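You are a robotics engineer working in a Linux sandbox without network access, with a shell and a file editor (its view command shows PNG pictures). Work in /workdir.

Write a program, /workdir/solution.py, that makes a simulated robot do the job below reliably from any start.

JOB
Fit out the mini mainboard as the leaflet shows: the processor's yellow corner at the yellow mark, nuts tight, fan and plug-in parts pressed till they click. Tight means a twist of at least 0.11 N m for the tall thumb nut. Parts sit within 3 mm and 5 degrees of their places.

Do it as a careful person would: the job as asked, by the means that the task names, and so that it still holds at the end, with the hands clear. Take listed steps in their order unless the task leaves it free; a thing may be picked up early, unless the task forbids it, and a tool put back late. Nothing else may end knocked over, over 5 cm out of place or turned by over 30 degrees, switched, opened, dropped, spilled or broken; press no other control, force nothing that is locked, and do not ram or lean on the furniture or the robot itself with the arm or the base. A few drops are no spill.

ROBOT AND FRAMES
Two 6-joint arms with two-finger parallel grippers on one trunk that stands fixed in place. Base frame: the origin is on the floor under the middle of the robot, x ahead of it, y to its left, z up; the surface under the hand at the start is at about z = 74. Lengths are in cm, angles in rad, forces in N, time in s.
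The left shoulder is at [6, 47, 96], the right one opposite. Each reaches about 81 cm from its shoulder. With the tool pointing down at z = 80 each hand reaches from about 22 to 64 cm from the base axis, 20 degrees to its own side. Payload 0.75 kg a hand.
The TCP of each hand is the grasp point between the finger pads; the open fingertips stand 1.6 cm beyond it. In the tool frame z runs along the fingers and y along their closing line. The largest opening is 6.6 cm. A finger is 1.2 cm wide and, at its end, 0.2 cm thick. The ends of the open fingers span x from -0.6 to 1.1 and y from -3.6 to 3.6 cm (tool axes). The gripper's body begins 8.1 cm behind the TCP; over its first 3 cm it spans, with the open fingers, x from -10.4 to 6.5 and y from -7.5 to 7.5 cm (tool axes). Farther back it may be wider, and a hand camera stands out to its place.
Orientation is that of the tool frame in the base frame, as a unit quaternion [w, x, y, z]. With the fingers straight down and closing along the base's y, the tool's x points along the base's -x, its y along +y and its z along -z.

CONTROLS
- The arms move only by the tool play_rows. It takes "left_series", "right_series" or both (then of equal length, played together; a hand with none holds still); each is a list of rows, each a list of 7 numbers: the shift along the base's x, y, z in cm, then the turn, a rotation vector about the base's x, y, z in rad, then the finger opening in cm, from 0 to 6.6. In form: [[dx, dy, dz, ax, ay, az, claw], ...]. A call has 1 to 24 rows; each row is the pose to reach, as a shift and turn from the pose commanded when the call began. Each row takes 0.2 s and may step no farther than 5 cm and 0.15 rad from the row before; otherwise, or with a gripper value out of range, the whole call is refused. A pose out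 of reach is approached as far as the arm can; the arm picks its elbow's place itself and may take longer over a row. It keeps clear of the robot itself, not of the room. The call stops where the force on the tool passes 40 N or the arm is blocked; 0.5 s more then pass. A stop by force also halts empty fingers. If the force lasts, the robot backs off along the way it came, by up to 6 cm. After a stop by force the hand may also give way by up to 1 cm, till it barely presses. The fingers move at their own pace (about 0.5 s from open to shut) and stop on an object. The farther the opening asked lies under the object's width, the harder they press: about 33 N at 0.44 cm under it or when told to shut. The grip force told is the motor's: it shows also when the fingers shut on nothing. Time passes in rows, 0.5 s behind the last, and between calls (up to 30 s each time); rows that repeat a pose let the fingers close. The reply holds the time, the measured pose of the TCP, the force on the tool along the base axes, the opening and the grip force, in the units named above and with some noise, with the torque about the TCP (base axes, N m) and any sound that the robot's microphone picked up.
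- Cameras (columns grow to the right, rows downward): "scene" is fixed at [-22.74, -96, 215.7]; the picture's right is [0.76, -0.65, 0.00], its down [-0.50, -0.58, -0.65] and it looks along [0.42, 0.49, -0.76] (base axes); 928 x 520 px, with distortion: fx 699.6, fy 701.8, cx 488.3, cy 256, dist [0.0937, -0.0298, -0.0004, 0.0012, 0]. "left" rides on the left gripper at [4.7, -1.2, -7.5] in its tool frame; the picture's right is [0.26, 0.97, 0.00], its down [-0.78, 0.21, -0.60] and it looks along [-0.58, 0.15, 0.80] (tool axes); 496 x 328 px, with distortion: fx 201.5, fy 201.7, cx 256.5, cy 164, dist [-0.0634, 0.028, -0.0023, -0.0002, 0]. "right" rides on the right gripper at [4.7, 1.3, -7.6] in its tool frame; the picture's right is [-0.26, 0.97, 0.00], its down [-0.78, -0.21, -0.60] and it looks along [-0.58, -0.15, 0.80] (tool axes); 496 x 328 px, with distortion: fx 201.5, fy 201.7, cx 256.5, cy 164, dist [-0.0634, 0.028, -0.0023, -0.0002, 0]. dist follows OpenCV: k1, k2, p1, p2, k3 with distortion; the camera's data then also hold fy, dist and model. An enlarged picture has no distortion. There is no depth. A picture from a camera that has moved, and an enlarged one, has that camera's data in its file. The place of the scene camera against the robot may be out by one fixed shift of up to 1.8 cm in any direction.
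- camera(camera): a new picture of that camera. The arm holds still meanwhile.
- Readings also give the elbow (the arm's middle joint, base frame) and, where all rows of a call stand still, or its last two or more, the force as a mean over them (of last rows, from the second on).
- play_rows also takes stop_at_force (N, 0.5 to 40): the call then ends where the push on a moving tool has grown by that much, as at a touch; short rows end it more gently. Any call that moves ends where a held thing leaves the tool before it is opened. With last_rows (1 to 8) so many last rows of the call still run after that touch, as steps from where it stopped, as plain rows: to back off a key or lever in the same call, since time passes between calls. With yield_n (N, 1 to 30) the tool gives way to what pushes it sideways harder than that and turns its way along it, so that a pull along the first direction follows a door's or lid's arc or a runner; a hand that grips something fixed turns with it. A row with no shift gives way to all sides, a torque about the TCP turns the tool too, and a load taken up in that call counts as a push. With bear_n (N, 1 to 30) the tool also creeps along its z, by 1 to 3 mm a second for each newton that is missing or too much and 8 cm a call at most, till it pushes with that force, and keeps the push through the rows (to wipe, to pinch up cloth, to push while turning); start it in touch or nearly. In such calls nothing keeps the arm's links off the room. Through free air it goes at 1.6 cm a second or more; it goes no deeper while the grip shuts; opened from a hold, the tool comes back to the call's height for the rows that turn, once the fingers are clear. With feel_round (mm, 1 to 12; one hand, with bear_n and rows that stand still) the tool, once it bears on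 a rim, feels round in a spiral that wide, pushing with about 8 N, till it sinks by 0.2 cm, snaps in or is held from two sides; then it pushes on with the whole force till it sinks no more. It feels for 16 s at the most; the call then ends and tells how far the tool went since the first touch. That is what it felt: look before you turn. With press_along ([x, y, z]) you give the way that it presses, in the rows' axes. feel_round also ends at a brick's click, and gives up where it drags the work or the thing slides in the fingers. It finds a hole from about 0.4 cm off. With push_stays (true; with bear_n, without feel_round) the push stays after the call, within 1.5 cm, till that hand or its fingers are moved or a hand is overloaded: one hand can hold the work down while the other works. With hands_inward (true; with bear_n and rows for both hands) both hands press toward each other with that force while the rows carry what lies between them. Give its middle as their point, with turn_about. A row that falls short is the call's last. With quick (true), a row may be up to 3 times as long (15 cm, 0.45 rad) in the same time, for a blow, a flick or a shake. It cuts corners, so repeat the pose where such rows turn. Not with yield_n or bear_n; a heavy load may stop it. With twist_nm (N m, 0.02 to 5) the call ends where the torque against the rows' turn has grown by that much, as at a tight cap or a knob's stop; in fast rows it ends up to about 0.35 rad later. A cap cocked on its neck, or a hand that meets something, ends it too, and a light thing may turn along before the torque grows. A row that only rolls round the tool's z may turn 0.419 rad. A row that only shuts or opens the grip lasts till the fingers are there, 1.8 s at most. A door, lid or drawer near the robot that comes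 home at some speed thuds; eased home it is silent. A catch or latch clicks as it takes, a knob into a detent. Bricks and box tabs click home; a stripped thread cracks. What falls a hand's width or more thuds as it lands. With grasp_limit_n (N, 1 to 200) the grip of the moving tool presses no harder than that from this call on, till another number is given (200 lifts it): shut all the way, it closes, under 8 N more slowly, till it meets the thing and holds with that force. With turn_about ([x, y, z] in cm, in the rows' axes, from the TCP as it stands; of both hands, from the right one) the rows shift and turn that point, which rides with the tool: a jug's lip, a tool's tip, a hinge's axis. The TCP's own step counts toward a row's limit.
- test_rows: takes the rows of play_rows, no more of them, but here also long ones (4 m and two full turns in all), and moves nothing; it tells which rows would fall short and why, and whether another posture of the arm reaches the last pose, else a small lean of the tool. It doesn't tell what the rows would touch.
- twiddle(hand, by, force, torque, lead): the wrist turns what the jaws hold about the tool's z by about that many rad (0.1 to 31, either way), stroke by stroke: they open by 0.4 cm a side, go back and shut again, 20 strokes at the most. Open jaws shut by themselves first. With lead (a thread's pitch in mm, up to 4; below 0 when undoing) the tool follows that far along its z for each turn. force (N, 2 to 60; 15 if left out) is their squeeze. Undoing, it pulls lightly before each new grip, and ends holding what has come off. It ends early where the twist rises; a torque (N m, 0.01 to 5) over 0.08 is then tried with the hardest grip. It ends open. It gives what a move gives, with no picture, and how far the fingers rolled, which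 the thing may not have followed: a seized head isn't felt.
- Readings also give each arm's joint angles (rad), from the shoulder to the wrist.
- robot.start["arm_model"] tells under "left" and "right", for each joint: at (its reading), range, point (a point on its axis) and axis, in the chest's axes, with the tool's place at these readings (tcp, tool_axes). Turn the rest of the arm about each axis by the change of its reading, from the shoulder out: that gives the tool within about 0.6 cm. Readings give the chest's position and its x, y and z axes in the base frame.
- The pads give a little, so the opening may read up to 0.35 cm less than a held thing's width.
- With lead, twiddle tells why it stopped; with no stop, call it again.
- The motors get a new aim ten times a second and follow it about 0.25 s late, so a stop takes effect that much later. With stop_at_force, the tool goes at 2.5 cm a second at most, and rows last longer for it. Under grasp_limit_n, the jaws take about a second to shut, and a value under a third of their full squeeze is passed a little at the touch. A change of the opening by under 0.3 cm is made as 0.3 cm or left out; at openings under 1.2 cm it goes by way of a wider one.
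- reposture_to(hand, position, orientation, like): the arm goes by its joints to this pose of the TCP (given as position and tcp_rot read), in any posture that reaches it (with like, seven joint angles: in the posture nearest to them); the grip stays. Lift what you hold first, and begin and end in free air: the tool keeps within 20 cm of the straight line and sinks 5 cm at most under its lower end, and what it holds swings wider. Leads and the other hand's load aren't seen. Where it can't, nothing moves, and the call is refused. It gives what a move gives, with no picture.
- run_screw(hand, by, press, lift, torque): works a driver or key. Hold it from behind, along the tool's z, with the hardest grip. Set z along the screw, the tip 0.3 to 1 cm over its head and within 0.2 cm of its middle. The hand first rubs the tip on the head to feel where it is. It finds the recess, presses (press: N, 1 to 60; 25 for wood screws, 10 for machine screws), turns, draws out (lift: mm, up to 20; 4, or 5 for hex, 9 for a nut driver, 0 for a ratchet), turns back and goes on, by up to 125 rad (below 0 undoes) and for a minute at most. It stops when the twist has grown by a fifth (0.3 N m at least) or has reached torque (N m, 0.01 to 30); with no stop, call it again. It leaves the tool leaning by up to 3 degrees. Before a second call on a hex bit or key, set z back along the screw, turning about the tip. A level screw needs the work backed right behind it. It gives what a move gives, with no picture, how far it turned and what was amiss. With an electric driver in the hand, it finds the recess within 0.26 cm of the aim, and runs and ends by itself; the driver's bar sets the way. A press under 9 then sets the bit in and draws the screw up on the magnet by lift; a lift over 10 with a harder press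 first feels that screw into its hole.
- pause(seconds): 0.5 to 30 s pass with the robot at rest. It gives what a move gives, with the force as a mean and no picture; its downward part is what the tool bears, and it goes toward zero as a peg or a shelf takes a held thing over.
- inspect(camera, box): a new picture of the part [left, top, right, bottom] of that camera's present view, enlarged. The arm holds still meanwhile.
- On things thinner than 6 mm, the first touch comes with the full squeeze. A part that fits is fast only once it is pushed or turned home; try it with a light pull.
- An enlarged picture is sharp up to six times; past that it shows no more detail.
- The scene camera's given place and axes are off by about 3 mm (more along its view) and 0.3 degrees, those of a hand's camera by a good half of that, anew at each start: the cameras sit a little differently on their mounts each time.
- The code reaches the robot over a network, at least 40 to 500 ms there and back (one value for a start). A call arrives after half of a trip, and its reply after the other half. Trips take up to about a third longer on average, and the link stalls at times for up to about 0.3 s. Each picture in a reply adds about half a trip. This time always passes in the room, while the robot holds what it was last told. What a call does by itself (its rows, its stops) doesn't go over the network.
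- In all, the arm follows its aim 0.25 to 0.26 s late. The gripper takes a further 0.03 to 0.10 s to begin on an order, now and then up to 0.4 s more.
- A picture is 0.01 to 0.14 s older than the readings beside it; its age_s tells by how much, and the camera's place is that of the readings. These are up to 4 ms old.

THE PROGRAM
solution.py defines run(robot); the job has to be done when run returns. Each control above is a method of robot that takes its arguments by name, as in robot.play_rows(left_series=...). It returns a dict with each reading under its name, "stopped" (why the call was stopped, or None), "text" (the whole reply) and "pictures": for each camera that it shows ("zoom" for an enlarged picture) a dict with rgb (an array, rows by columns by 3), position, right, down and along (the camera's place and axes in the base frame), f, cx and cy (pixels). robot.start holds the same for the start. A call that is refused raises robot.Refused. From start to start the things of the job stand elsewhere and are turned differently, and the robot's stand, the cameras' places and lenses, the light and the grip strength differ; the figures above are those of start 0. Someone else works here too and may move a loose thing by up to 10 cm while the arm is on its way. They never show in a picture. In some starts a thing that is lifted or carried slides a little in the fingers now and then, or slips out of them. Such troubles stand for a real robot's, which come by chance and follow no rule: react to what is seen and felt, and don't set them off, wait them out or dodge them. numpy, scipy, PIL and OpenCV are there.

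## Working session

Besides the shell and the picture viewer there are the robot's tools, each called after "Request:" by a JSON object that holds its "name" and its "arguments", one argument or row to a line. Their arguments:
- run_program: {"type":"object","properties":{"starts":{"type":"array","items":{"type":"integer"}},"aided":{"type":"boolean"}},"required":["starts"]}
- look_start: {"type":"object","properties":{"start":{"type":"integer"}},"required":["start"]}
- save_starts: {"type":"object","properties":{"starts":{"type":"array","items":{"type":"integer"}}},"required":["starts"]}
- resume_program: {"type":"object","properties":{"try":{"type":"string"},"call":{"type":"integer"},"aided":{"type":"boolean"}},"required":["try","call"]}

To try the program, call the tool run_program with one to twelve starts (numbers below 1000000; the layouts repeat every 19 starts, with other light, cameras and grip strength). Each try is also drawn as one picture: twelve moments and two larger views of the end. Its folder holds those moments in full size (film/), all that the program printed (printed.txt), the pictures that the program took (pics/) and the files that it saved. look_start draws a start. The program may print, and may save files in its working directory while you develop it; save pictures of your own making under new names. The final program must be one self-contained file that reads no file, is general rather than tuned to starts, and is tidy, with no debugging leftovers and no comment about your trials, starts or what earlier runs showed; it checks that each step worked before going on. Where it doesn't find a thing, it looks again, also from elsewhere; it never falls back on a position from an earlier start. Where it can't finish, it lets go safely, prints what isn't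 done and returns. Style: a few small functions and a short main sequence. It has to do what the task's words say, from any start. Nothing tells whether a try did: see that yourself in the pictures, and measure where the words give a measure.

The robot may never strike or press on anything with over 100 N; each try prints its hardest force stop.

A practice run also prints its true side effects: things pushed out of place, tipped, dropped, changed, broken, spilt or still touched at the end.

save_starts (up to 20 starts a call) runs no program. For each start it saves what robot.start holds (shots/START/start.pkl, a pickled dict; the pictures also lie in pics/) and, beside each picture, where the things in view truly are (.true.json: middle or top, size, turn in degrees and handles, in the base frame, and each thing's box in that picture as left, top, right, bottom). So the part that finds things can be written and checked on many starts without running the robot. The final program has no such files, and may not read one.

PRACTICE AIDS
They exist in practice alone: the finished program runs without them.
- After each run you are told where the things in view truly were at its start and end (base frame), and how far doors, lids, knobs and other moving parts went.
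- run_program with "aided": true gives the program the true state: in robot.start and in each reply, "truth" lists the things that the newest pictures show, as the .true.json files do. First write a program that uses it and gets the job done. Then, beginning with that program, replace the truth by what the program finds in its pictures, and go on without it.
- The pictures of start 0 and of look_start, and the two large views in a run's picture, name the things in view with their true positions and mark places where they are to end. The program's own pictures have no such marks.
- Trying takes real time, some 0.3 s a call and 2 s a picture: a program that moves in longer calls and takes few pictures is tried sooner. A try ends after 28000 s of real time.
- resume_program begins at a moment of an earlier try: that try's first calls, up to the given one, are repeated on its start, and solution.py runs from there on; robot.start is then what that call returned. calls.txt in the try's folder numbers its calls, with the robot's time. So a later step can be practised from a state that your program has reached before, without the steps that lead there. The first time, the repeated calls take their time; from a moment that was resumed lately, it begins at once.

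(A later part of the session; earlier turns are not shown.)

Request:
{"name": "run_program", "arguments": {
  "starts": [95,96,97,100,102,106,107,109,110,111,112,113],
  "aided": true
}}

```text
start 95: the program ran to its end; ended at 2663 s after 1516 calls; force stops 0; side effects: none; picture: runs/060_start95/film.png
truly, at the start (base frame, cm): green mainboard middle [45.4, -2.4, 76.0], turned -87.0 degrees; processor middle [36.8, 12.5, 75.7], turned -75.0 degrees; low cooler middle [48.9, 21.4, 75.5], turned 1.0 degrees; orange spacer middle [52.4, 13.2, 74.6], turned 4.0 degrees; orange spacer middle [44.5, 14.1, 74.6], turned 160.0 degrees; orange spacer middle [50.1, 31.2, 74.6], turned -96.0 degrees; orange spacer middle [52.1, 34.7, 74.6], turned -126.0 degrees; tall thumb nut middle [58.9, -12.7, 75.0], turned -123.0 degrees; tall thumb nut middle [50.6, -18.8, 75.0], turned -22.0 degrees; tall thumb nut middle [54.3, -30.2, 75.3], turned -173.0 degrees; tall thumb nut middle [70.2, -39.2, 75.0], turned 154.0 degrees; red memory module middle [40.1, -20.3, 76.2], turned -93.0 degrees; red memory module middle [39.9, -24.5, 76.2], turned -93.0 degrees; small fan middle [36.5, 24.2, 74.6], turned -43.0 degrees; blue drive middle [39.4, -35.0, 74.6], turned -149.0 degrees; gold heat sink middle [50.4, -35.0, 74.8], turned -109.0 degrees
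truly, at the end (base frame, cm): green mainboard middle [44.9, -2.2, 76.0], turned -85.0 degrees; processor middle [45.9, 0.1, 75.8], turned -85.0 degrees; low cooler middle [45.9, 0.2, 77.7], turned 95.0 degrees; orange spacer middle [49.9, -3.3, 76.0], turned -7.0 degrees; orange spacer middle [42.4, -3.9, 76.0], turned 151.0 degrees; orange spacer middle [41.8, 3.5, 76.0], turned -136.0 degrees; tall thumb nut middle [42.5, -4.0, 78.4], turned 117.0 degrees; tall thumb nut middle [49.3, 4.2, 78.4], turned -167.0 degrees; tall thumb nut middle [50.0, -3.3, 78.4], turned 170.0 degrees; tall thumb nut middle [41.8, 3.5, 78.4], turned -173.0 degrees; red memory module middle [46.1, -7.1, 77.2], turned -85.0 degrees; red memory module middle [46.3, -9.4, 77.2], turned -85.0 degrees; small fan middle [45.9, 0.2, 79.5], turned 95.0 degrees; blue drive middle [38.4, 0.8, 76.1], turned 95.0 degrees; gold heat sink middle [38.9, -5.3, 76.4], turned -85.0 degrees; purple keycap middle [32.0, 54.6, 74.5], turned -90.0 degrees
The board is fitted out.
setbacks ['the right arm was stopped: stopped in ro', 'the radio has moved'] gave up [] calls 1516 min 62

start 96: the program ran to its end; ended at 2069 s after 1276 calls; force stops 0; side effects: none; picture: runs/060_start96/film.png
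truly, at the start (base frame, cm): green mainboard middle [42.7, 7.2, 76.0], turned 1.0 degrees; processor middle [42.9, 22.3, 75.7], turned -107.0 degrees; low cooler middle [48.1, 32.6, 75.5], turned 84.0 degrees; orange spacer middle [30.2, 26.0, 74.6], turned 93.0 degrees; orange spacer middle [60.4, 39.0, 74.6], turned -14.0 degrees; orange spacer middle [30.1, 33.5, 74.6], turned -79.0 degrees; orange spacer middle [29.4, 21.7, 74.6], turned 93.0 degrees; tall thumb nut middle [46.4, -8.4, 75.0], turned 53.0 degrees; tall thumb nut middle [50.0, -16.5, 75.8], turned -71.0 degrees; tall thumb nut middle [57.6, -20.1, 75.0], turned 8.0 degrees; tall thumb nut middle [62.9, -26.3, 75.0], turned 103.0 degrees; red memory module middle [35.7, -5.9, 76.2], turned -101.0 degrees; red memory module middle [34.9, -10.0, 76.2], turned -101.0 degrees; small fan middle [36.1, 32.1, 74.6], turned -101.0 degrees; blue drive middle [42.3, -20.2, 74.6], turned -128.0 degrees; gold heat sink middle [32.9, -21.8, 74.8], turned -123.0 degrees
truly, at the end (base frame, cm): green mainboard middle [42.2, 7.4, 76.0], turned 0.0 degrees; processor middle [40.0, 8.6, 75.8], turned 1.0 degrees; low cooler middle [39.9, 8.6, 77.7], turned 1.0 degrees; orange spacer middle [43.7, 12.4, 76.0], turned 94.0 degrees; orange spacer middle [36.2, 12.3, 76.0], turned -80.0 degrees; orange spacer middle [43.8, 4.8, 76.0], turned 93.0 degrees; tall thumb nut middle [43.8, 4.9, 78.4], turned -175.0 degrees; tall thumb nut middle [43.7, 12.4, 78.4], turned -169.0 degrees; tall thumb nut middle [36.3, 4.8, 78.4], turned -139.0 degrees; tall thumb nut middle [36.2, 12.3, 78.4], turned -162.0 degrees; red memory module middle [47.1, 8.2, 77.2], turned -180.0 degrees; red memory module middle [49.4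, 8.2, 77.2], turned -179.0 degrees; small fan middle [39.9, 8.6, 79.5], turned -180.0 degrees; blue drive middle [38.6, 1.2, 76.1], turned 1.0 degrees; gold heat sink middle [44.8, 1.2, 76.4], turned -179.0 degrees; purple radio module middle [35.0, 8.5, 76.2], turned 1.0 degrees
The board is fitted out.
setbacks [] gave up [] calls 1276 min 50

start 97: the program ran to its end; ended at 2692 s after 1930 calls; force stops 0; side effects: none; picture: runs/060_start97/film.png
truly, at the start (base frame, cm): green mainboard middle [52.6, 6.0, 76.0], turned -93.0 degrees; processor middle [43.0, 26.4, 75.7], turned -65.0 degrees; low cooler middle [53.2, 22.2, 75.5], turned -86.0 degrees; orange spacer middle [44.6, 32.3, 74.6], turned 66.0 degrees; orange spacer middle [66.5, 36.1, 74.6], turned 152.0 degrees; orange spacer middle [42.9, 41.9, 74.6], turned 2.0 degrees; orange spacer middle [40.1, 5.7, 74.6], turned -154.0 degrees; tall thumb nut middle [59.2, -7.9, 75.3], turned 165.0 degrees; tall thumb nut middle [61.2, -12.1, 76.4], turned -90.0 degrees; tall thumb nut middle [55.4, -16.9, 75.0], turned 53.0 degrees; tall thumb nut middle [56.9, -32.7, 75.0], turned 44.0 degrees; red memory module middle [47.7, -6.9, 76.2], turned -90.0 degrees; red memory module middle [47.7, -11.1, 76.2], turned -90.0 degrees; small fan middle [52.0, 34.0, 74.6], turned 107.0 degrees; blue drive middle [46.3, -23.6, 74.6], turned -2.0 degrees; gold heat sink middle [43.8, 19.8, 74.8], turned 152.0 degrees
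truly, at the end (base frame, cm): green mainboard middle [51.6, 7.3, 76.0], turned -90.0 degrees; processor middle [52.8, 9.5, 75.8], turned -90.0 degrees; low cooler middle [52.7, 9.5, 77.7], turned -90.0 degrees; orange spacer middle [49.0, 13.2, 76.0], turned 50.0 degrees; orange spacer middle [56.5, 5.7, 76.0], turned 136.0 degrees; orange spacer middle [56.5, 13.2, 76.0], turned -29.0 degrees; orange spacer middle [49.0, 5.8, 76.0], turned -170.0 degrees; tall thumb nut middle [49.0, 5.7, 78.4], turned -154.0 degrees; tall thumb nut middle [56.6, 13.2, 78.4], turned -146.0 degrees; tall thumb nut middle [49.1, 13.2, 78.4], turned 145.0 degrees; tall thumb nut middle [56.5, 5.7, 78.4], turned 168.0 degrees; red memory module middle [52.4, 2.2, 77.2], turned -90.0 degrees; red memory module middle [52.4, -0.1, 77.2], turned -90.0 degrees; small fan middle [52.7, 9.5, 79.5], turned 90.0 degrees; blue drive middle [45.4, 10.9, 76.1], turned 90.0 degrees; gold heat sink middle [45.4, 4.7, 76.4], turned 90.0 degrees
The board is fitted out.
setbacks ["the fingers didn't get down", "the fingers didn't get to the nut", "the fingers didn't get to the nut", 'the right arm was stopped: stopped in ro'] gave up [] calls 1930 min 69

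start 100: the program ran to its end; ended at 2638 s after 1603 calls; force stops 0; side effects: none; picture: runs/060_start100/film.png
truly, at the start (base frame, cm): green mainboard middle [48.6, -1.4, 76.0], turned -90.0 degrees; processor middle [35.6, 12.4, 75.7], turned -78.0 degrees; low cooler middle [51.6, 15.7, 75.5], turned -86.0 degrees; orange spacer middle [43.4, 18.7, 74.6], turned -144.0 degrees; orange spacer middle [47.7, 29.0, 74.6], turned -48.0 degrees; orange spacer middle [36.9, 23.3, 74.6], turned 134.0 degrees; orange spacer middle [56.8, 32.1, 74.6], turned 65.0 degrees; tall thumb nut middle [56.2, -17.3, 76.4], turned -90.0 degrees; tall thumb nut middle [52.2, -21.2, 75.0], turned 25.0 degrees; tall thumb nut middle [51.6, -26.6, 74.9], turned 146.0 degrees; tall thumb nut middle [52.5, -32.1, 75.0], turned 122.0 degrees; red memory module middle [41.6, -19.4, 76.2], turned -79.0 degrees; red memory module middle [42.4, -23.6, 76.2], turned -79.0 degrees; small fan middle [48.2, 35.8, 74.6], turned 42.0 degrees; blue drive middle [38.9, -39.3, 74.6], turned -115.0 degrees; gold heat sink middle [65.3, -30.6, 74.8], turned 19.0 degrees
truly, at the end (base frame, cm): green mainboard middle [46.1, -3.8, 76.0], turned -99.0 degrees; processor middle [47.6, -1.8, 75.8], turned -100.0 degrees; low cooler middle [47.5, -1.7, 77.7], turned -99.0 degrees; orange spacer middle [50.6, -6.1, 76.0], turned -122.0 degrees; orange spacer middle [43.3, -4.9, 76.0], turned -57.0 degrees; orange spacer middle [44.5, 2.6, 76.0], turned 124.0 degrees; orange spacer middle [51.9, 1.3, 76.0], turned 56.0 degrees; tall thumb nut middle [50.7, -6.1, 78.4], turned -142.0 degrees; tall thumb nut middle [51.9, 1.3, 78.4], turned 93.0 degrees; tall thumb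 nut middle [43.3, -4.9, 78.4], turned 109.0 degrees; red memory module middle [45.7, -11.1, 77.2], turned -99.0 degrees; red memory module middle [46.0, -8.9, 77.2], turned -99.0 degrees; small fan middle [47.5, -1.7, 79.5], turned 171.0 degrees; blue drive middle [40.5, 0.8, 76.1], turned 80.0 degrees; gold heat sink middle [39.5, -5.3, 76.4], turned 81.0 degrees; purple keycap middle [32.0, 54.6, 74.5], turned -90.0 degrees
The board is fitted out.
setbacks [] gave up [] calls 1603 min 64

start 102: the program ran to its end; ended at 2272 s after 1268 calls; force stops 0; side effects: none; picture: runs/060_start102/film.png
truly, at the start (base frame, cm): green mainboard middle [34.7, 5.3, 76.0], turned 0.0 degrees; processor middle [33.5, 20.9, 75.7], turned -104.0 degrees; low cooler middle [44.1, 21.6, 75.5], turned -74.0 degrees; orange spacer middle [50.9, 11.7, 74.6], turned 175.0 degrees; orange spacer middle [28.1, 33.0, 74.6], turned 13.0 degrees; orange spacer middle [48.4, 40.4, 74.6], turned 50.0 degrees; orange spacer middle [36.5, 32.9, 74.6], turned 144.0 degrees; tall thumb nut middle [51.4, -1.6, 75.0], turned -172.0 degrees; tall thumb nut middle [47.4, -6.5, 75.0], turned -80.0 degrees; tall thumb nut middle [62.9, -19.3, 75.0], turned -134.0 degrees; tall thumb nut middle [68.7, -19.3, 75.0], turned 82.0 degrees; red memory module middle [36.0, -9.4, 76.2], turned -85.0 degrees; red memory module middle [36.4, -13.6, 76.2], turned -85.0 degrees; small fan middle [49.9, 48.1, 74.6], turned -72.0 degrees; blue drive middle [65.1, -29.6, 74.6], turned -37.0 degrees; gold heat sink middle [52.2, -29.8, 74.8], turned 160.0 degrees
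truly, at the end (base frame, cm): green mainboard middle [34.3, 5.1, 76.0], turned 0.0 degrees; processor middle [32.2, 6.3, 75.8], turned 0.0 degrees; low cooler middle [32.1, 6.4, 77.7], turned 179.0 degrees; orange spacer middle [28.5, 10.2, 76.0], turned 174.0 degrees; orange spacer middle [35.9, 2.5, 76.0], turned -1.0 degrees; orange spacer middle [35.9, 10.0, 76.0], turned 162.0 degrees; tall thumb nut middle [28.3, 2.6, 78.4], turned -84.0 degrees; tall thumb nut middle [35.8, 2.5, 78.4], turned -33.0 degrees; tall thumb nut middle [35.9, 10.0, 78.4], turned -140.0 degrees; tall thumb nut middle [28.4, 10.1, 78.4], turned -111.0 degrees; red memory module middle [41.6, 5.8, 77.2], turned 0.0 degrees; red memory module middle [39.3, 5.9, 77.2], turned 180.0 degrees; small fan middle [32.1, 6.4, 79.5], turned 89.0 degrees; blue drive middle [30.7, -1.1, 76.1], turned 0.0 degrees; gold heat sink middle [36.9, -1.1, 76.4], turned 180.0 degrees; purple radio module middle [27.1, 6.4, 76.2], turned 180.0 degrees
The board is fitted out.
setbacks [] gave up [] calls 1268 min 54

start 106: the program ran to its end; ended at 2651 s after 1504 calls; force stops 0; side effects: none; picture: runs/060_start106/film.png
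truly, at the start (base frame, cm): green mainboard middle [43.3, -4.1, 76.0], turned -88.0 degrees; processor middle [30.3, 13.4, 75.7], turned -78.0 degrees; low cooler middle [45.7, 16.1, 75.5], turned -108.0 degrees; orange spacer middle [27.4, 1.2, 74.6], turned -24.0 degrees; orange spacer middle [37.7, 15.6, 74.6], turned 75.0 degrees; orange spacer middle [48.7, 31.3, 74.6], turned -68.0 degrees; orange spacer middle [57.7, 23.4, 74.6], turned 157.0 degrees; tall thumb nut middle [51.2, -17.3, 76.4], turned -90.0 degrees; tall thumb nut middle [50.3, -23.2, 75.8], turned 82.0 degrees; tall thumb nut middle [56.0, -31.5, 75.0], turned -29.0 degrees; tall thumb nut middle [45.8, -33.0, 75.0], turned -158.0 degrees; red memory module middle [37.9, -18.8, 76.2], turned -101.0 degrees; red memory module middle [37.2, -22.9, 76.2], turned -101.0 degrees; small fan middle [34.3, 36.8, 74.6], turned -151.0 degrees; blue drive middle [39.2, -35.0, 74.6], turned -112.0 degrees; gold heat sink middle [63.3, -29.2, 74.8], turned 141.0 degrees
truly, at the end (base frame, cm): green mainboard middle [43.2, -4.4, 76.0], turned -85.0 degrees; processor middle [44.2, -2.1, 75.8], turned -85.0 degrees; low cooler middle [44.1, -2.1, 77.7], turned 95.0 degrees; orange spacer middle [48.2, -5.5, 76.0], turned -94.0 degrees; orange spacer middle [47.5, 2.0, 76.0], turned 61.0 degrees; orange spacer middle [40.7, -6.2, 76.0], turned -76.0 degrees; orange spacer middle [40.1, 1.3, 76.0], turned 133.0 degrees; tall thumb nut middle [48.3, -5.5, 78.4], turned -126.0 degrees; tall thumb nut middle [40.1, 1.3, 78.4], turned -114.0 degrees; tall thumb nut middle [47.6, 2.0, 78.4], turned -140.0 degrees; tall thumb nut middle [40.8, -6.2, 78.4], turned 52.0 degrees; red memory module middle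 [44.5, -9.3, 77.2], turned -84.0 degrees; red memory module middle [44.7, -11.6, 77.2], turned -85.0 degrees; small fan middle [44.1, -2.1, 79.5], turned 5.0 degrees; blue drive middle [36.7, -1.4, 76.1], turned -84.0 degrees; gold heat sink middle [37.3, -7.6, 76.4], turned 96.0 degrees
The board is fitted out.
setbacks ['the left arm was stopped: stopped in row'] gave up [] calls 1504 min 62

start 107: the program ran to its end; ended at 2785 s after 1553 calls; force stops 0; side effects: none; picture: runs/060_start107/film.png
truly, at the start (base frame, cm): green mainboard middle [44.7, -11.4, 76.0], turned -89.0 degrees; processor middle [42.3, 4.2, 75.7], turned -67.0 degrees; low cooler middle [60.7, 20.1, 75.5], turned -145.0 degrees; orange spacer middle [48.9, 6.6, 74.6], turned 31.0 degrees; orange spacer middle [46.7, 29.6, 74.6], turned 133.0 degrees; orange spacer middle [43.5, 19.2, 74.6], turned -32.0 degrees; orange spacer middle [50.7, 19.1, 74.6], turned 108.0 degrees; tall thumb nut middle [54.9, -27.8, 75.8], turned 36.0 degrees; tall thumb nut middle [56.2, -32.1, 76.4], turned -90.0 degrees; tall thumb nut middle [48.6, -35.1, 75.0], turned 161.0 degrees; tall thumb nut middle [42.8, -44.8, 75.0], turned -77.0 degrees; red memory module middle [43.2, -27.9, 76.2], turned -93.0 degrees; red memory module middle [43.0, -32.1, 76.2], turned -93.0 degrees; small fan middle [44.3, 12.5, 74.6], turned -127.0 degrees; blue drive middle [66.3, -41.6, 74.6], turned -10.0 degrees; gold heat sink middle [42.4, -37.8, 74.8], turned 135.0 degrees
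truly, at the end (base frame, cm): green mainboard middle [43.8, -12.0, 76.0], turned -89.0 degrees; processor middle [45.0, -9.7, 75.8], turned -89.0 degrees; low cooler middle [45.0, -9.7, 77.7], turned 91.0 degrees; orange spacer middle [41.2, -6.0, 76.0], turned 32.0 degrees; orange spacer middle [48.7, -13.4, 76.0], turned 131.0 degrees; orange spacer middle [41.3, -13.5, 76.0], turned -3.0 degrees; orange spacer middle [48.6, -5.9, 76.0], turned 91.0 degrees; tall thumb nut middle [41.1, -6.1, 78.4], turned 112.0 degrees; tall thumb nut middle [48.8, -13.4, 78.4], turned -98.0 degrees; tall thumb nut middle [48.6, -5.9, 78.4], turned 153.0 degrees; tall thumb nut middle [41.3, -13.6, 78.4], turned 38.0 degrees; red memory module middle [44.8, -19.2, 77.2], turned -89.0 degrees; red memory module middle [44.7, -16.9, 77.2], turned -89.0 degrees; small fan middle [45.0, -9.7, 79.5], turned -179.0 degrees; blue drive middle [37.5, -8.5, 76.1], turned 91.0 degrees; gold heat sink middle [37.7, -14.7, 76.4], turned -88.0 degrees
The board is fitted out.
setbacks ['the right arm was stopped: stopped in ro', 'the spacer has moved', 'the spacer has moved'] gave up [] calls 1553 min 63

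start 109: the program ran to its end; ended at 2600 s after 1669 calls; force stops 0; side effects: none; picture: runs/060_start109/film.png
truly, at the start (base frame, cm): green mainboard middle [43.0, 0.4, 76.0], turned -94.0 degrees; processor middle [35.4, 16.7, 75.7], turned -56.0 degrees; low cooler middle [54.8, 27.8, 75.5], turned -172.0 degrees; orange spacer middle [41.7, 30.2, 74.6], turned -99.0 degrees; orange spacer middle [30.4, 32.3, 74.6], turned -32.0 degrees; orange spacer middle [39.4, 41.4, 74.6], turned 88.0 degrees; orange spacer middle [47.2, 35.8, 74.6], turned 62.0 degrees; tall thumb nut middle [43.6, -9.8, 74.9], turned 118.0 degrees; tall thumb nut middle [45.4, -22.7, 75.0], turned 46.0 degrees; tall thumb nut middle [50.3, -24.6, 76.4], turned -89.0 degrees; tall thumb nut middle [44.8, -30.5, 75.0], turned 109.0 degrees; red memory module middle [34.1, -16.9, 76.2], turned -74.0 degrees; red memory module middle [35.3, -21.0, 76.2], turned -74.0 degrees; small fan middle [44.3, 22.0, 74.6], turned 45.0 degrees; blue drive middle [67.3, -28.7, 74.6], turned 83.0 degrees; gold heat sink middle [37.8, -33.4, 74.8], turned 105.0 degrees
truly, at the end (base frame, cm): green mainboard middle [41.9, 0.5, 76.0], turned -92.0 degrees; processor middle [43.2, 2.7, 75.8], turned -92.0 degrees; low cooler middle [43.1, 2.7, 77.7], turned 88.0 degrees; orange spacer middle [47.1, 6.3, 76.0], turned -56.0 degrees; orange spacer middle [39.6, 6.6, 76.0], turned -49.0 degrees; orange spacer middle [39.3, -0.9, 76.0], turned 88.0 degrees; orange spacer middle [46.8, -1.2, 76.0], turned 59.0 degrees; tall thumb nut middle [39.3, -0.9, 78.4], turned 43.0 degrees; tall thumb nut middle [46.8, -1.2, 78.4], turned 41.0 degrees; tall thumb nut middle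 [39.6, 6.6, 78.4], turned 122.0 degrees; tall thumb nut middle [47.1, 6.3, 78.4], turned -156.0 degrees; red memory module middle [42.5, -6.8, 77.2], turned -92.0 degrees; red memory module middle [42.5, -4.5, 77.2], turned -92.0 degrees; small fan middle [43.1, 2.7, 79.5], turned 178.0 degrees; blue drive middle [35.9, 4.4, 76.1], turned 88.0 degrees; gold heat sink middle [35.6, -1.8, 76.4], turned 88.0 degrees
The board is fitted out.
setbacks ['the left arm was stopped: stopped in row', 'the right arm was stopped: stopped in ro', 'the right arm was stopped: stopped in ro', 'the right arm was stopped: stopped in ro'] gave up [] calls 1669 min 65

start 110: the program ran to its end; ended at 2795 s after 1860 calls; force stops 0; side effects: none; picture: runs/060_start110/film.png
truly, at the start (base frame, cm): green mainboard middle [53.4, 0.7, 76.0], turned -89.0 degrees; processor middle [39.7, 11.4, 75.7], turned -95.0 degrees; low cooler middle [52.8, 17.9, 75.5], turned -83.0 degrees; orange spacer middle [40.0, 5.6, 74.6], turned 129.0 degrees; orange spacer middle [54.2, 27.0, 74.6], turned -120.0 degrees; orange spacer middle [45.5, 38.4, 74.6], turned 166.0 degrees; orange spacer middle [43.9, 24.5, 74.6], turned -94.0 degrees; tall thumb nut middle [56.3, -11.0, 75.0], turned -32.0 degrees; tall thumb nut middle [60.3, -21.2, 76.4], turned -86.0 degrees; tall thumb nut middle [48.5, -36.7, 75.0], turned -106.0 degrees; tall thumb nut middle [60.3, -39.9, 75.0], turned -6.0 degrees; red memory module middle [50.3, -13.9, 76.2], turned -92.0 degrees; red memory module middle [50.1, -18.1, 76.2], turned -92.0 degrees; small fan middle [61.4, 29.6, 74.6], turned -65.0 degrees; blue drive middle [71.9, -33.3, 74.6], turned 68.0 degrees; gold heat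 sink middle [40.1, -8.5, 74.8], turned -119.0 degrees
truly, at the end (base frame, cm): green mainboard middle [50.0, -0.1, 76.0], turned -88.0 degrees; processor middle [51.1, 2.1, 75.8], turned -88.0 degrees; low cooler middle [51.0, 2.1, 77.7], turned -88.0 degrees; orange spacer middle [54.9, -1.5, 76.0], turned 99.0 degrees; orange spacer middle [47.2, 5.8, 76.0], turned -149.0 degrees; orange spacer middle [54.7, 6.0, 76.0], turned -58.0 degrees; orange spacer middle [47.4, -1.7, 76.0], turned -138.0 degrees; tall thumb nut middle [47.2, 5.7, 78.4], turned -25.0 degrees; tall thumb nut middle [55.0, -1.5, 78.4], turned -128.0 degrees; tall thumb nut middle [54.7, 6.0, 78.4], turned 95.0 degrees; tall thumb nut middle [47.5, -1.8, 78.4], turned -178.0 degrees; red memory module middle [50.9, -5.1, 77.2], turned -88.0 degrees; red memory module middle [51.0, -7.4, 77.2], turned -88.0 degrees; small fan middle [51.0, 2.1, 79.5], turned -178.0 degrees; blue drive middle [43.7, 3.3, 76.1], turned 92.0 degrees; gold heat sink middle [43.9, -2.9, 76.4], turned -88.0 degrees
The board is fitted out.
setbacks ['the spacer has moved', 'the left arm was stopped: stopped in row', 'the left arm was stopped: stopped in row'] gave up [] calls 1860 min 72

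start 111: the program ran to its end; ended at 2059 s after 1408 calls; force stops 0; side effects: none; picture: runs/060_start111/film.png
truly, at the start (base frame, cm): green mainboard middle [42.2, -7.0, 76.0], turned -90.0 degrees; processor middle [34.9, 9.2, 75.7], turned -70.0 degrees; low cooler middle [45.5, 11.5, 75.5], turned -88.0 degrees; orange spacer middle [33.8, 18.7, 74.6], turned 151.0 degrees; orange spacer middle [28.7, 27.1, 74.6], turned -42.0 degrees; orange spacer middle [54.3, 17.6, 74.6], turned 171.0 degrees; orange spacer middle [28.7, 5.1, 74.6], turned 154.0 degrees; tall thumb nut middle [47.6, -20.4, 75.0], turned 11.0 degrees; tall thumb nut middle [48.9, -26.4, 74.9], turned -121.0 degrees; tall thumb nut middle [56.3, -34.9, 75.0], turned -159.0 degrees; tall thumb nut middle [46.1, -33.1, 75.0], turned 50.0 degrees; red memory module middle [34.9, -23.1, 76.2], turned -74.0 degrees; red memory module middle [36.1, -27.1, 76.2], turned -74.0 degrees; small fan middle [45.8, 22.0, 74.6], turned 82.0 degrees; blue drive middle [38.7, -39.1, 74.6], turned -88.0 degrees; gold heat sink middle [29.5, -15.5, 74.8], turned 42.0 degrees
truly, at the end (base frame, cm): green mainboard middle [42.6, -6.5, 76.0], turned -92.0 degrees; processor middle [43.9, -4.3, 75.8], turned -92.0 degrees; low cooler middle [43.9, -4.3, 77.7], turned -92.0 degrees; orange spacer middle [39.9, -8.0, 76.0], turned -31.0 degrees; orange spacer middle [40.2, -0.5, 76.0], turned 107.0 degrees; orange spacer middle [47.7, -0.7, 76.0], turned 155.0 degrees; orange spacer middle [47.4, -8.3, 76.0], turned 123.0 degrees; tall thumb nut middle [40.0, -8.0, 78.4], turned 116.0 degrees; tall thumb nut middle [40.2, -0.5, 78.4], turned 132.0 degrees; tall thumb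 nut middle [47.7, -0.7, 78.4], turned 160.0 degrees; tall thumb nut middle [47.5, -8.2, 78.4], turned 119.0 degrees; red memory module middle [43.1, -13.9, 77.2], turned -92.0 degrees; red memory module middle [43.2, -11.6, 77.2], turned -92.0 degrees; small fan middle [43.9, -4.3, 79.5], turned 88.0 degrees; blue drive middle [36.5, -2.8, 76.1], turned -92.0 degrees; gold heat sink middle [36.3, -9.0, 76.4], turned 89.0 degrees
The board is fitted out.
setbacks ['the spacer has moved'] gave up [] calls 1408 min 52

start 112: the program ran to its end; ended at 2381 s after 1590 calls; force stops 0; side effects: none; picture: runs/060_start112/film.png
truly, at the start (base frame, cm): green mainboard middle [42.0, 7.3, 76.0], turned -92.0 degrees; processor middle [34.2, 26.3, 75.7], turned -84.0 degrees; low cooler middle [44.8, 25.7, 75.5], turned -143.0 degrees; orange spacer middle [34.2, 42.4, 74.6], turned -151.0 degrees; orange spacer middle [33.3, 31.6, 74.6], turned 134.0 degrees; orange spacer middle [57.3, 41.8, 74.6], turned -72.0 degrees; orange spacer middle [30.3, 20.5, 74.6], turned 30.0 degrees; tall thumb nut middle [47.3, -5.8, 75.0], turned 89.0 degrees; tall thumb nut middle [51.2, -8.5, 75.7], turned -123.0 degrees; tall thumb nut middle [51.1, -13.7, 75.7], turned -126.0 degrees; tall thumb nut middle [51.2, -21.7, 76.4], turned -90.0 degrees; red memory module middle [37.6, -6.1, 76.2], turned -82.0 degrees; red memory module middle [38.2, -10.3, 76.2], turned -82.0 degrees; small fan middle [46.7, 49.7, 74.6], turned -53.0 degrees; blue drive middle [36.9, -27.8, 74.6], turned 55.0 degrees; gold heat sink middle [35.8, -17.8, 74.8], turned -22.0 degrees
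truly, at the end (base frame, cm): green mainboard middle [41.5, 8.0, 76.0], turned -89.0 degrees; processor middle [42.7, 10.2, 75.8], turned -89.0 degrees; low cooler middle [42.7, 10.1, 77.7], turned -89.0 degrees; orange spacer middle [38.9, 6.4, 76.0], turned 167.0 degrees; orange spacer middle [38.8, 13.9, 76.0], turned 90.0 degrees; orange spacer middle [46.4, 14.0, 76.0], turned -116.0 degrees; orange spacer middle [46.5, 6.5, 76.0], turned 31.0 degrees; tall thumb nut middle [38.8, 13.9, 78.4], turned -155.0 degrees; tall thumb nut middle [39.0, 6.4, 78.4], turned -125.0 degrees; tall thumb nut middle [51.1, -13.8, 75.7], turned -127.0 degrees; tall thumb nut middle [46.5, 6.5, 78.4], turned 143.0 degrees; red memory module middle [42.4, 3.0, 77.2], turned -89.0 degrees; red memory module middle [42.5, 0.7, 77.2], turned -89.0 degrees; small fan middle [42.7, 10.1, 79.5], turned -180.0 degrees; blue drive middle [35.2, 11.5, 76.1], turned -89.0 degrees; gold heat sink middle [35.4, 5.3, 76.4], turned 91.0 degrees
The board is fitted out.
setbacks ['the processor has moved', "the radio didn't go in", "the radio didn't go in", 'the spacer has moved', 'the spacer has moved', 'the spacer has moved', 'the nut has moved', 'no way was found to take the nut', 'the nut has moved', 'no way was found to take the nut'] gave up ['nut'] calls 1590 min 55

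start 113: the program ran to its end; ended at 2855 s after 1654 calls; force stops 0; side effects: none; picture: runs/060_start113/film.png
truly, at the start (base frame, cm): green mainboard middle [47.0, -3.1, 76.0], turned -81.0 degrees; processor middle [38.1, 16.5, 75.7], turned -77.0 degrees; low cooler middle [48.2, 19.8, 75.5], turned -13.0 degrees; orange spacer middle [38.7, 26.1, 74.6], turned -2.0 degrees; orange spacer middle [37.0, 38.5, 74.6], turned 39.0 degrees; orange spacer middle [35.0, 22.2, 74.6], turned 173.0 degrees; orange spacer middle [48.9, 28.5, 74.6], turned -174.0 degrees; tall thumb nut middle [56.2, -17.3, 76.4], turned -90.0 degrees; tall thumb nut middle [47.7, -26.2, 75.0], turned -15.0 degrees; tall thumb nut middle [66.6, -26.8, 75.0], turned 67.0 degrees; tall thumb nut middle [69.3, -31.7, 75.0], turned -20.0 degrees; red memory module middle [42.7, -16.9, 76.2], turned -90.0 degrees; red memory module middle [42.7, -21.1, 76.2], turned -90.0 degrees; small fan middle [59.6, 36.6, 74.6], turned -55.0 degrees; blue drive middle [32.4, -19.5, 74.6], turned -100.0 degrees; gold heat sink middle [42.7, -38.7, 74.8], turned 157.0 degrees
truly, at the end (base frame, cm): green mainboard middle [44.6, -4.2, 76.0], turned -88.0 degrees; processor middle [45.7, -1.9, 75.8], turned -88.0 degrees; low cooler middle [45.7, -1.9, 77.7], turned -88.0 degrees; orange spacer middle [41.8, 1.6, 76.0], turned -165.0 degrees; orange spacer middle [49.3, 1.9, 76.0], turned -141.0 degrees; orange spacer middle [49.5, -5.6, 76.0], turned -139.0 degrees; orange spacer middle [42.0, -5.8, 76.0], turned 159.0 degrees; tall thumb nut middle [49.6, -5.6, 78.4], turned -146.0 degrees; tall thumb nut middle [42.1, -5.8, 78.4], turned 98.0 degrees; tall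 thumb nut middle [49.3, 1.9, 78.4], turned -170.0 degrees; tall thumb nut middle [41.8, 1.6, 78.4], turned 165.0 degrees; red memory module middle [45.7, -11.5, 77.2], turned -88.0 degrees; red memory module middle [45.6, -9.2, 77.2], turned -88.0 degrees; small fan middle [45.7, -1.9, 79.5], turned -88.0 degrees; blue drive middle [38.2, -0.8, 76.1], turned 92.0 degrees; gold heat sink middle [38.5, -7.0, 76.4], turned -87.0 degrees
The board is fitted out.
setbacks ['the left arm was stopped: stopped in row', 'the heat sink has moved', "the heat sink isn't where it was seen", 'the right arm was stopped: stopped in ro', 'the right arm was stopped: stopped in ro'] gave up [] calls 1654 min 69
```

```bash
cd /workdir
for s in 95 96 97 100 102 106 107 109 110 111 112 113; do echo "== $s"; grep -E '======|\*\* stopped|!!' runs/060_start$s/log.txt | awk '/======/{k=$5" "$6; next} {print k": "$0}' | sed -E 's/ cpu//; s/ [0-9]+s\]/]/; s/ +/ /g; s/; the commanded.*//' | cut -c1-150; done
```

```text
== 95
drive: [226] ** stopped in row 5 (right hand): the held thing left the tool
drive: [226] !! fetch Setback the right arm was stopped: stopped in row 5 (right hand): the held thing left the tool
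radio: [356] !! fetch Setback the radio has moved
== 96
== 97
spacer: [446] !! straddle Setback the fingers didn't get down
nut: [1151] !! screw Setback the fingers didn't get to the nut
nut: [1178] !! screw Setback the fingers didn't get to the nut
memory: [1701] ** stopped in row 5 (right hand): the held thing left the tool
memory: [1701] !! fetch Setback the right arm was stopped: stopped in row 5 (right hand): the held thing left the tool
== 100
== 102
== 106
nut: [1275] ** stopped in row 11 (left hand): the held thing left the tool
nut: [1275] !! screw Setback the left arm was stopped: stopped in row 11 (left hand): the held thing left the tool
== 107
heat sink: [196] ** stopped in row 5 (right hand): the held thing left the tool
heat sink: [196] !! line_up Setback the right arm was stopped: stopped in row 5 (right hand): the held thing left the tool
spacer: [485] !! fetch Setback the spacer has moved
spacer: [537] !! fetch Setback the spacer has moved
== 109
processor: [125] ** stopped in row 5 (left hand): the held thing left the tool
processor: [125] !! fetch Setback the left arm was stopped: stopped in row 5 (left hand): the held thing left the tool
drive: [303] ** stopped in row 5 (right hand): the held thing left the tool
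drive: [303] !! travel Setback the right arm was stopped: stopped in row 5 (right hand): the held thing left the tool
drive: [380] ** stopped in row 6 (right hand): the held thing left the tool
drive: [380] !! fetch Setback the right arm was stopped: stopped in row 6 (right hand): the held thing left the tool
nut: [770] ** stopped in row 9 (right hand): the held thing left the tool
nut: [770] !! travel Setback the right arm was stopped: stopped in row 9 (right hand): the held thing left the tool
== 110
spacer: [459] !! fetch Setback the spacer has moved
nut: [1204] ** stopped in row 6 (left hand): the held thing left the tool
nut: [1204] !! screw Setback the left arm was stopped: stopped in row 6 (left hand): the held thing left the tool
nut: [1605] ** stopped in row 11 (left hand): the held thing left the tool
nut: [1605] !! screw Setback the left arm was stopped: stopped in row 11 (left hand): the held thing left the tool
== 111
spacer: [338] !! fetch Setback the spacer has moved
== 112
processor: [120] !! fetch Setback the processor has moved
radio: [441] !! insert Setback the radio didn't go in
radio: [543] !! insert Setback the radio didn't go in
spacer: [622] !! fetch Setback the spacer has moved
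spacer: [711] !! fetch Setback the spacer has moved
spacer: [763] !! fetch Setback the spacer has moved
nut: [875] !! fetch Setback the nut has moved
nut: [899] !! hover Setback no way was found to take the nut
nut: [914] !! fetch Setback the nut has moved
nut: [937] !! hover Setback no way was found to take the nut
== 113
processor: [127] ** stopped in row 6 (left hand): the held thing left the tool
processor: [127] !! fetch Setback the left arm was stopped: stopped in row 6 (left hand): the held thing left the tool
heat sink: [240] !! fetch Setback the heat sink has moved
heat sink: [250] !! review Setback the heat sink isn't where it was seen
nut: [837] ** stopped in row 8 (right hand): the held thing left the tool
nut: [837] !! screw Setback the right arm was stopped: stopped in row 8 (right hand): the held thing left the tool
nut: [876] ** stopped in row 8 (right hand): the held thing left the tool
nut: [876] !! screw Setback the right arm was stopped: stopped in row 8 (right hand): the held thing left the tool
```

View /workdir/runs/060_start100/film.png

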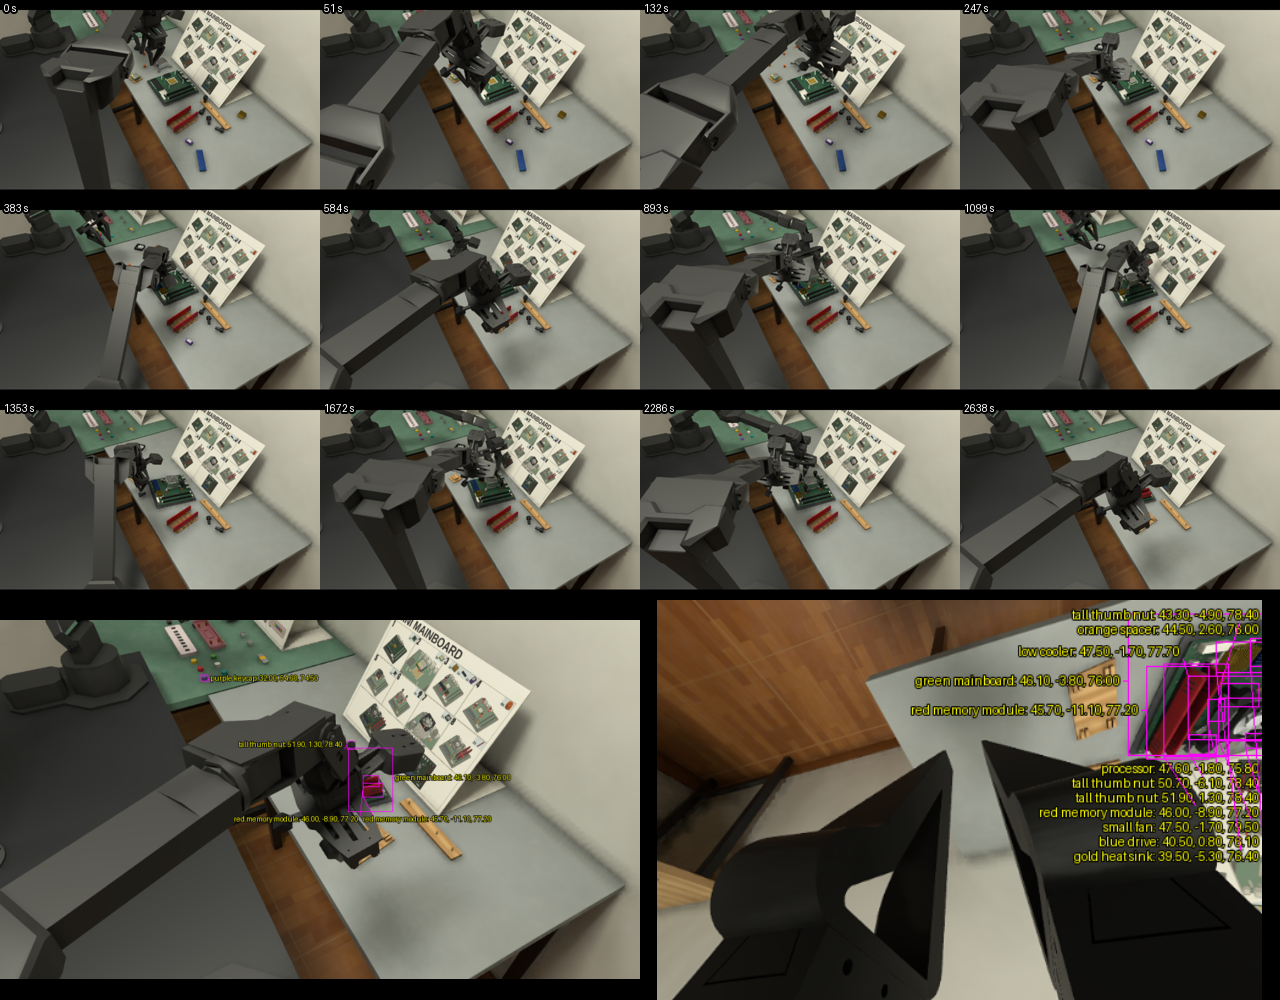

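```bash
cd /workdir; ls; ls src; wc src/*; cat lg.sh; cat build.py
```

```text
__pycache__
build.py
core.py
dev.py
devkit.py
devrun.py
dv.py
e1.py
e10.py
e11.py
e12.py
e13.py
e14.py
e15.py
e16.py
e17.py
e18.py
e19.py
e2.py
e20.py
e21.py
e22.py
e23.py
e3.py
e30.py
e4.py
e40.py
e41.py
e42.py
e5.py
e6.py
e7.py
e8.py
e9.py
ecal.py
ed.py
ekit.py
kin.py
lg.sh
mb.py
mb2.py
mf.py
mk.py
mk2.py
mk3.py
ml.py
mm.py
mp.py
mt.py
mv.py
p1.py
p2.py
p3.py
p4.py
p5.py
p6.py
p7.py
p8.py
pics
ps.py
q.py
q2.py
q3.py
q4.py
runs
rv.py
sf.py
shots
sl.py
solution.py
src
src_049
src_050
src_055
src_057
src_060
src_old
st.py
start0
sv.py
t1.py
t10.py
t11.py
t12.py
t13.py
t2.py
t3.py
t30.py
t31.py
t32.py
t33.py
t34.py
t35.py
t36.py
t37.py
t38.py
t39.py
t4.py
t40.py
t41.py
t42.py
t43.py
t44.py
t45.py
t46.py
t47.py
t48.py
t5.py
t50.py
t51.py
t52.py
t53.py
t54.py
t55.py
t56.py
t57.py
t58.py
t6.py
t60.py
t61.py
t62.py
t63.py
t64.py
t65.py
t66.py
t67.py
t7.py
t70.py
t71.py
t8.py
t9.py
tmp
tools_m.py
tr.py
vis.py
1_geometry.py
2_vision.py
3_shapes.py
4_hand.py
5_find.py
6_calibrate.py
7_world.py
8_plan.py
9_moves.py
9b_seat.py
9c_main.py
  135   633  4343 src/1_geometry.py
  203  1440 10677 src/2_vision.py
   93  1022  6082 src/3_shapes.py
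  173  1186  9064 src/4_hand.py
  222  1613 12400 src/5_find.py
  118   683  5334 src/6_calibrate.py
   89   555  4251 src/7_world.py
  194  1558 11637 src/8_plan.py
  216  1391 10697 src/9_moves.py
  270  1842 13234 src/9b_seat.py
   94   438  3786 src/9c_main.py
 1807 12361 91505 total
#!/bin/bash
# lg.sh TAG FROM TO : compact log
f=$(ls -d /workdir/runs/*$1 | tail -1)/log.txt
awk -v a=$2 -v b=$3 '{n=substr($1,2)+0; if(n>=a && n<=b) print}' $f | grep -v -E "${4:-register|identify|travel| = review| = hover|yellowness}" | sed -E 's/ [0-9]+s\]/]/; s/, / /g; s/-0\.0([] ])/0\1/g; s/ +/ /g' | cut -c1-170
import sys,glob
parts=[open(f).read() for f in sorted(glob.glob('/workdir/src/[0-9]*.py'))]
core=''.join(p.rstrip('\n')+'\n\n\n' for p in parts).rstrip('\n')+'\n'
open('/workdir/core.py','w').write(core)
extra=''.join('\n\n'+open(f).read() for f in (['/workdir/devkit.py']+sys.argv[1:] if sys.argv[1:] else []))
open('/workdir/solution.py','w').write(core+extra)
```

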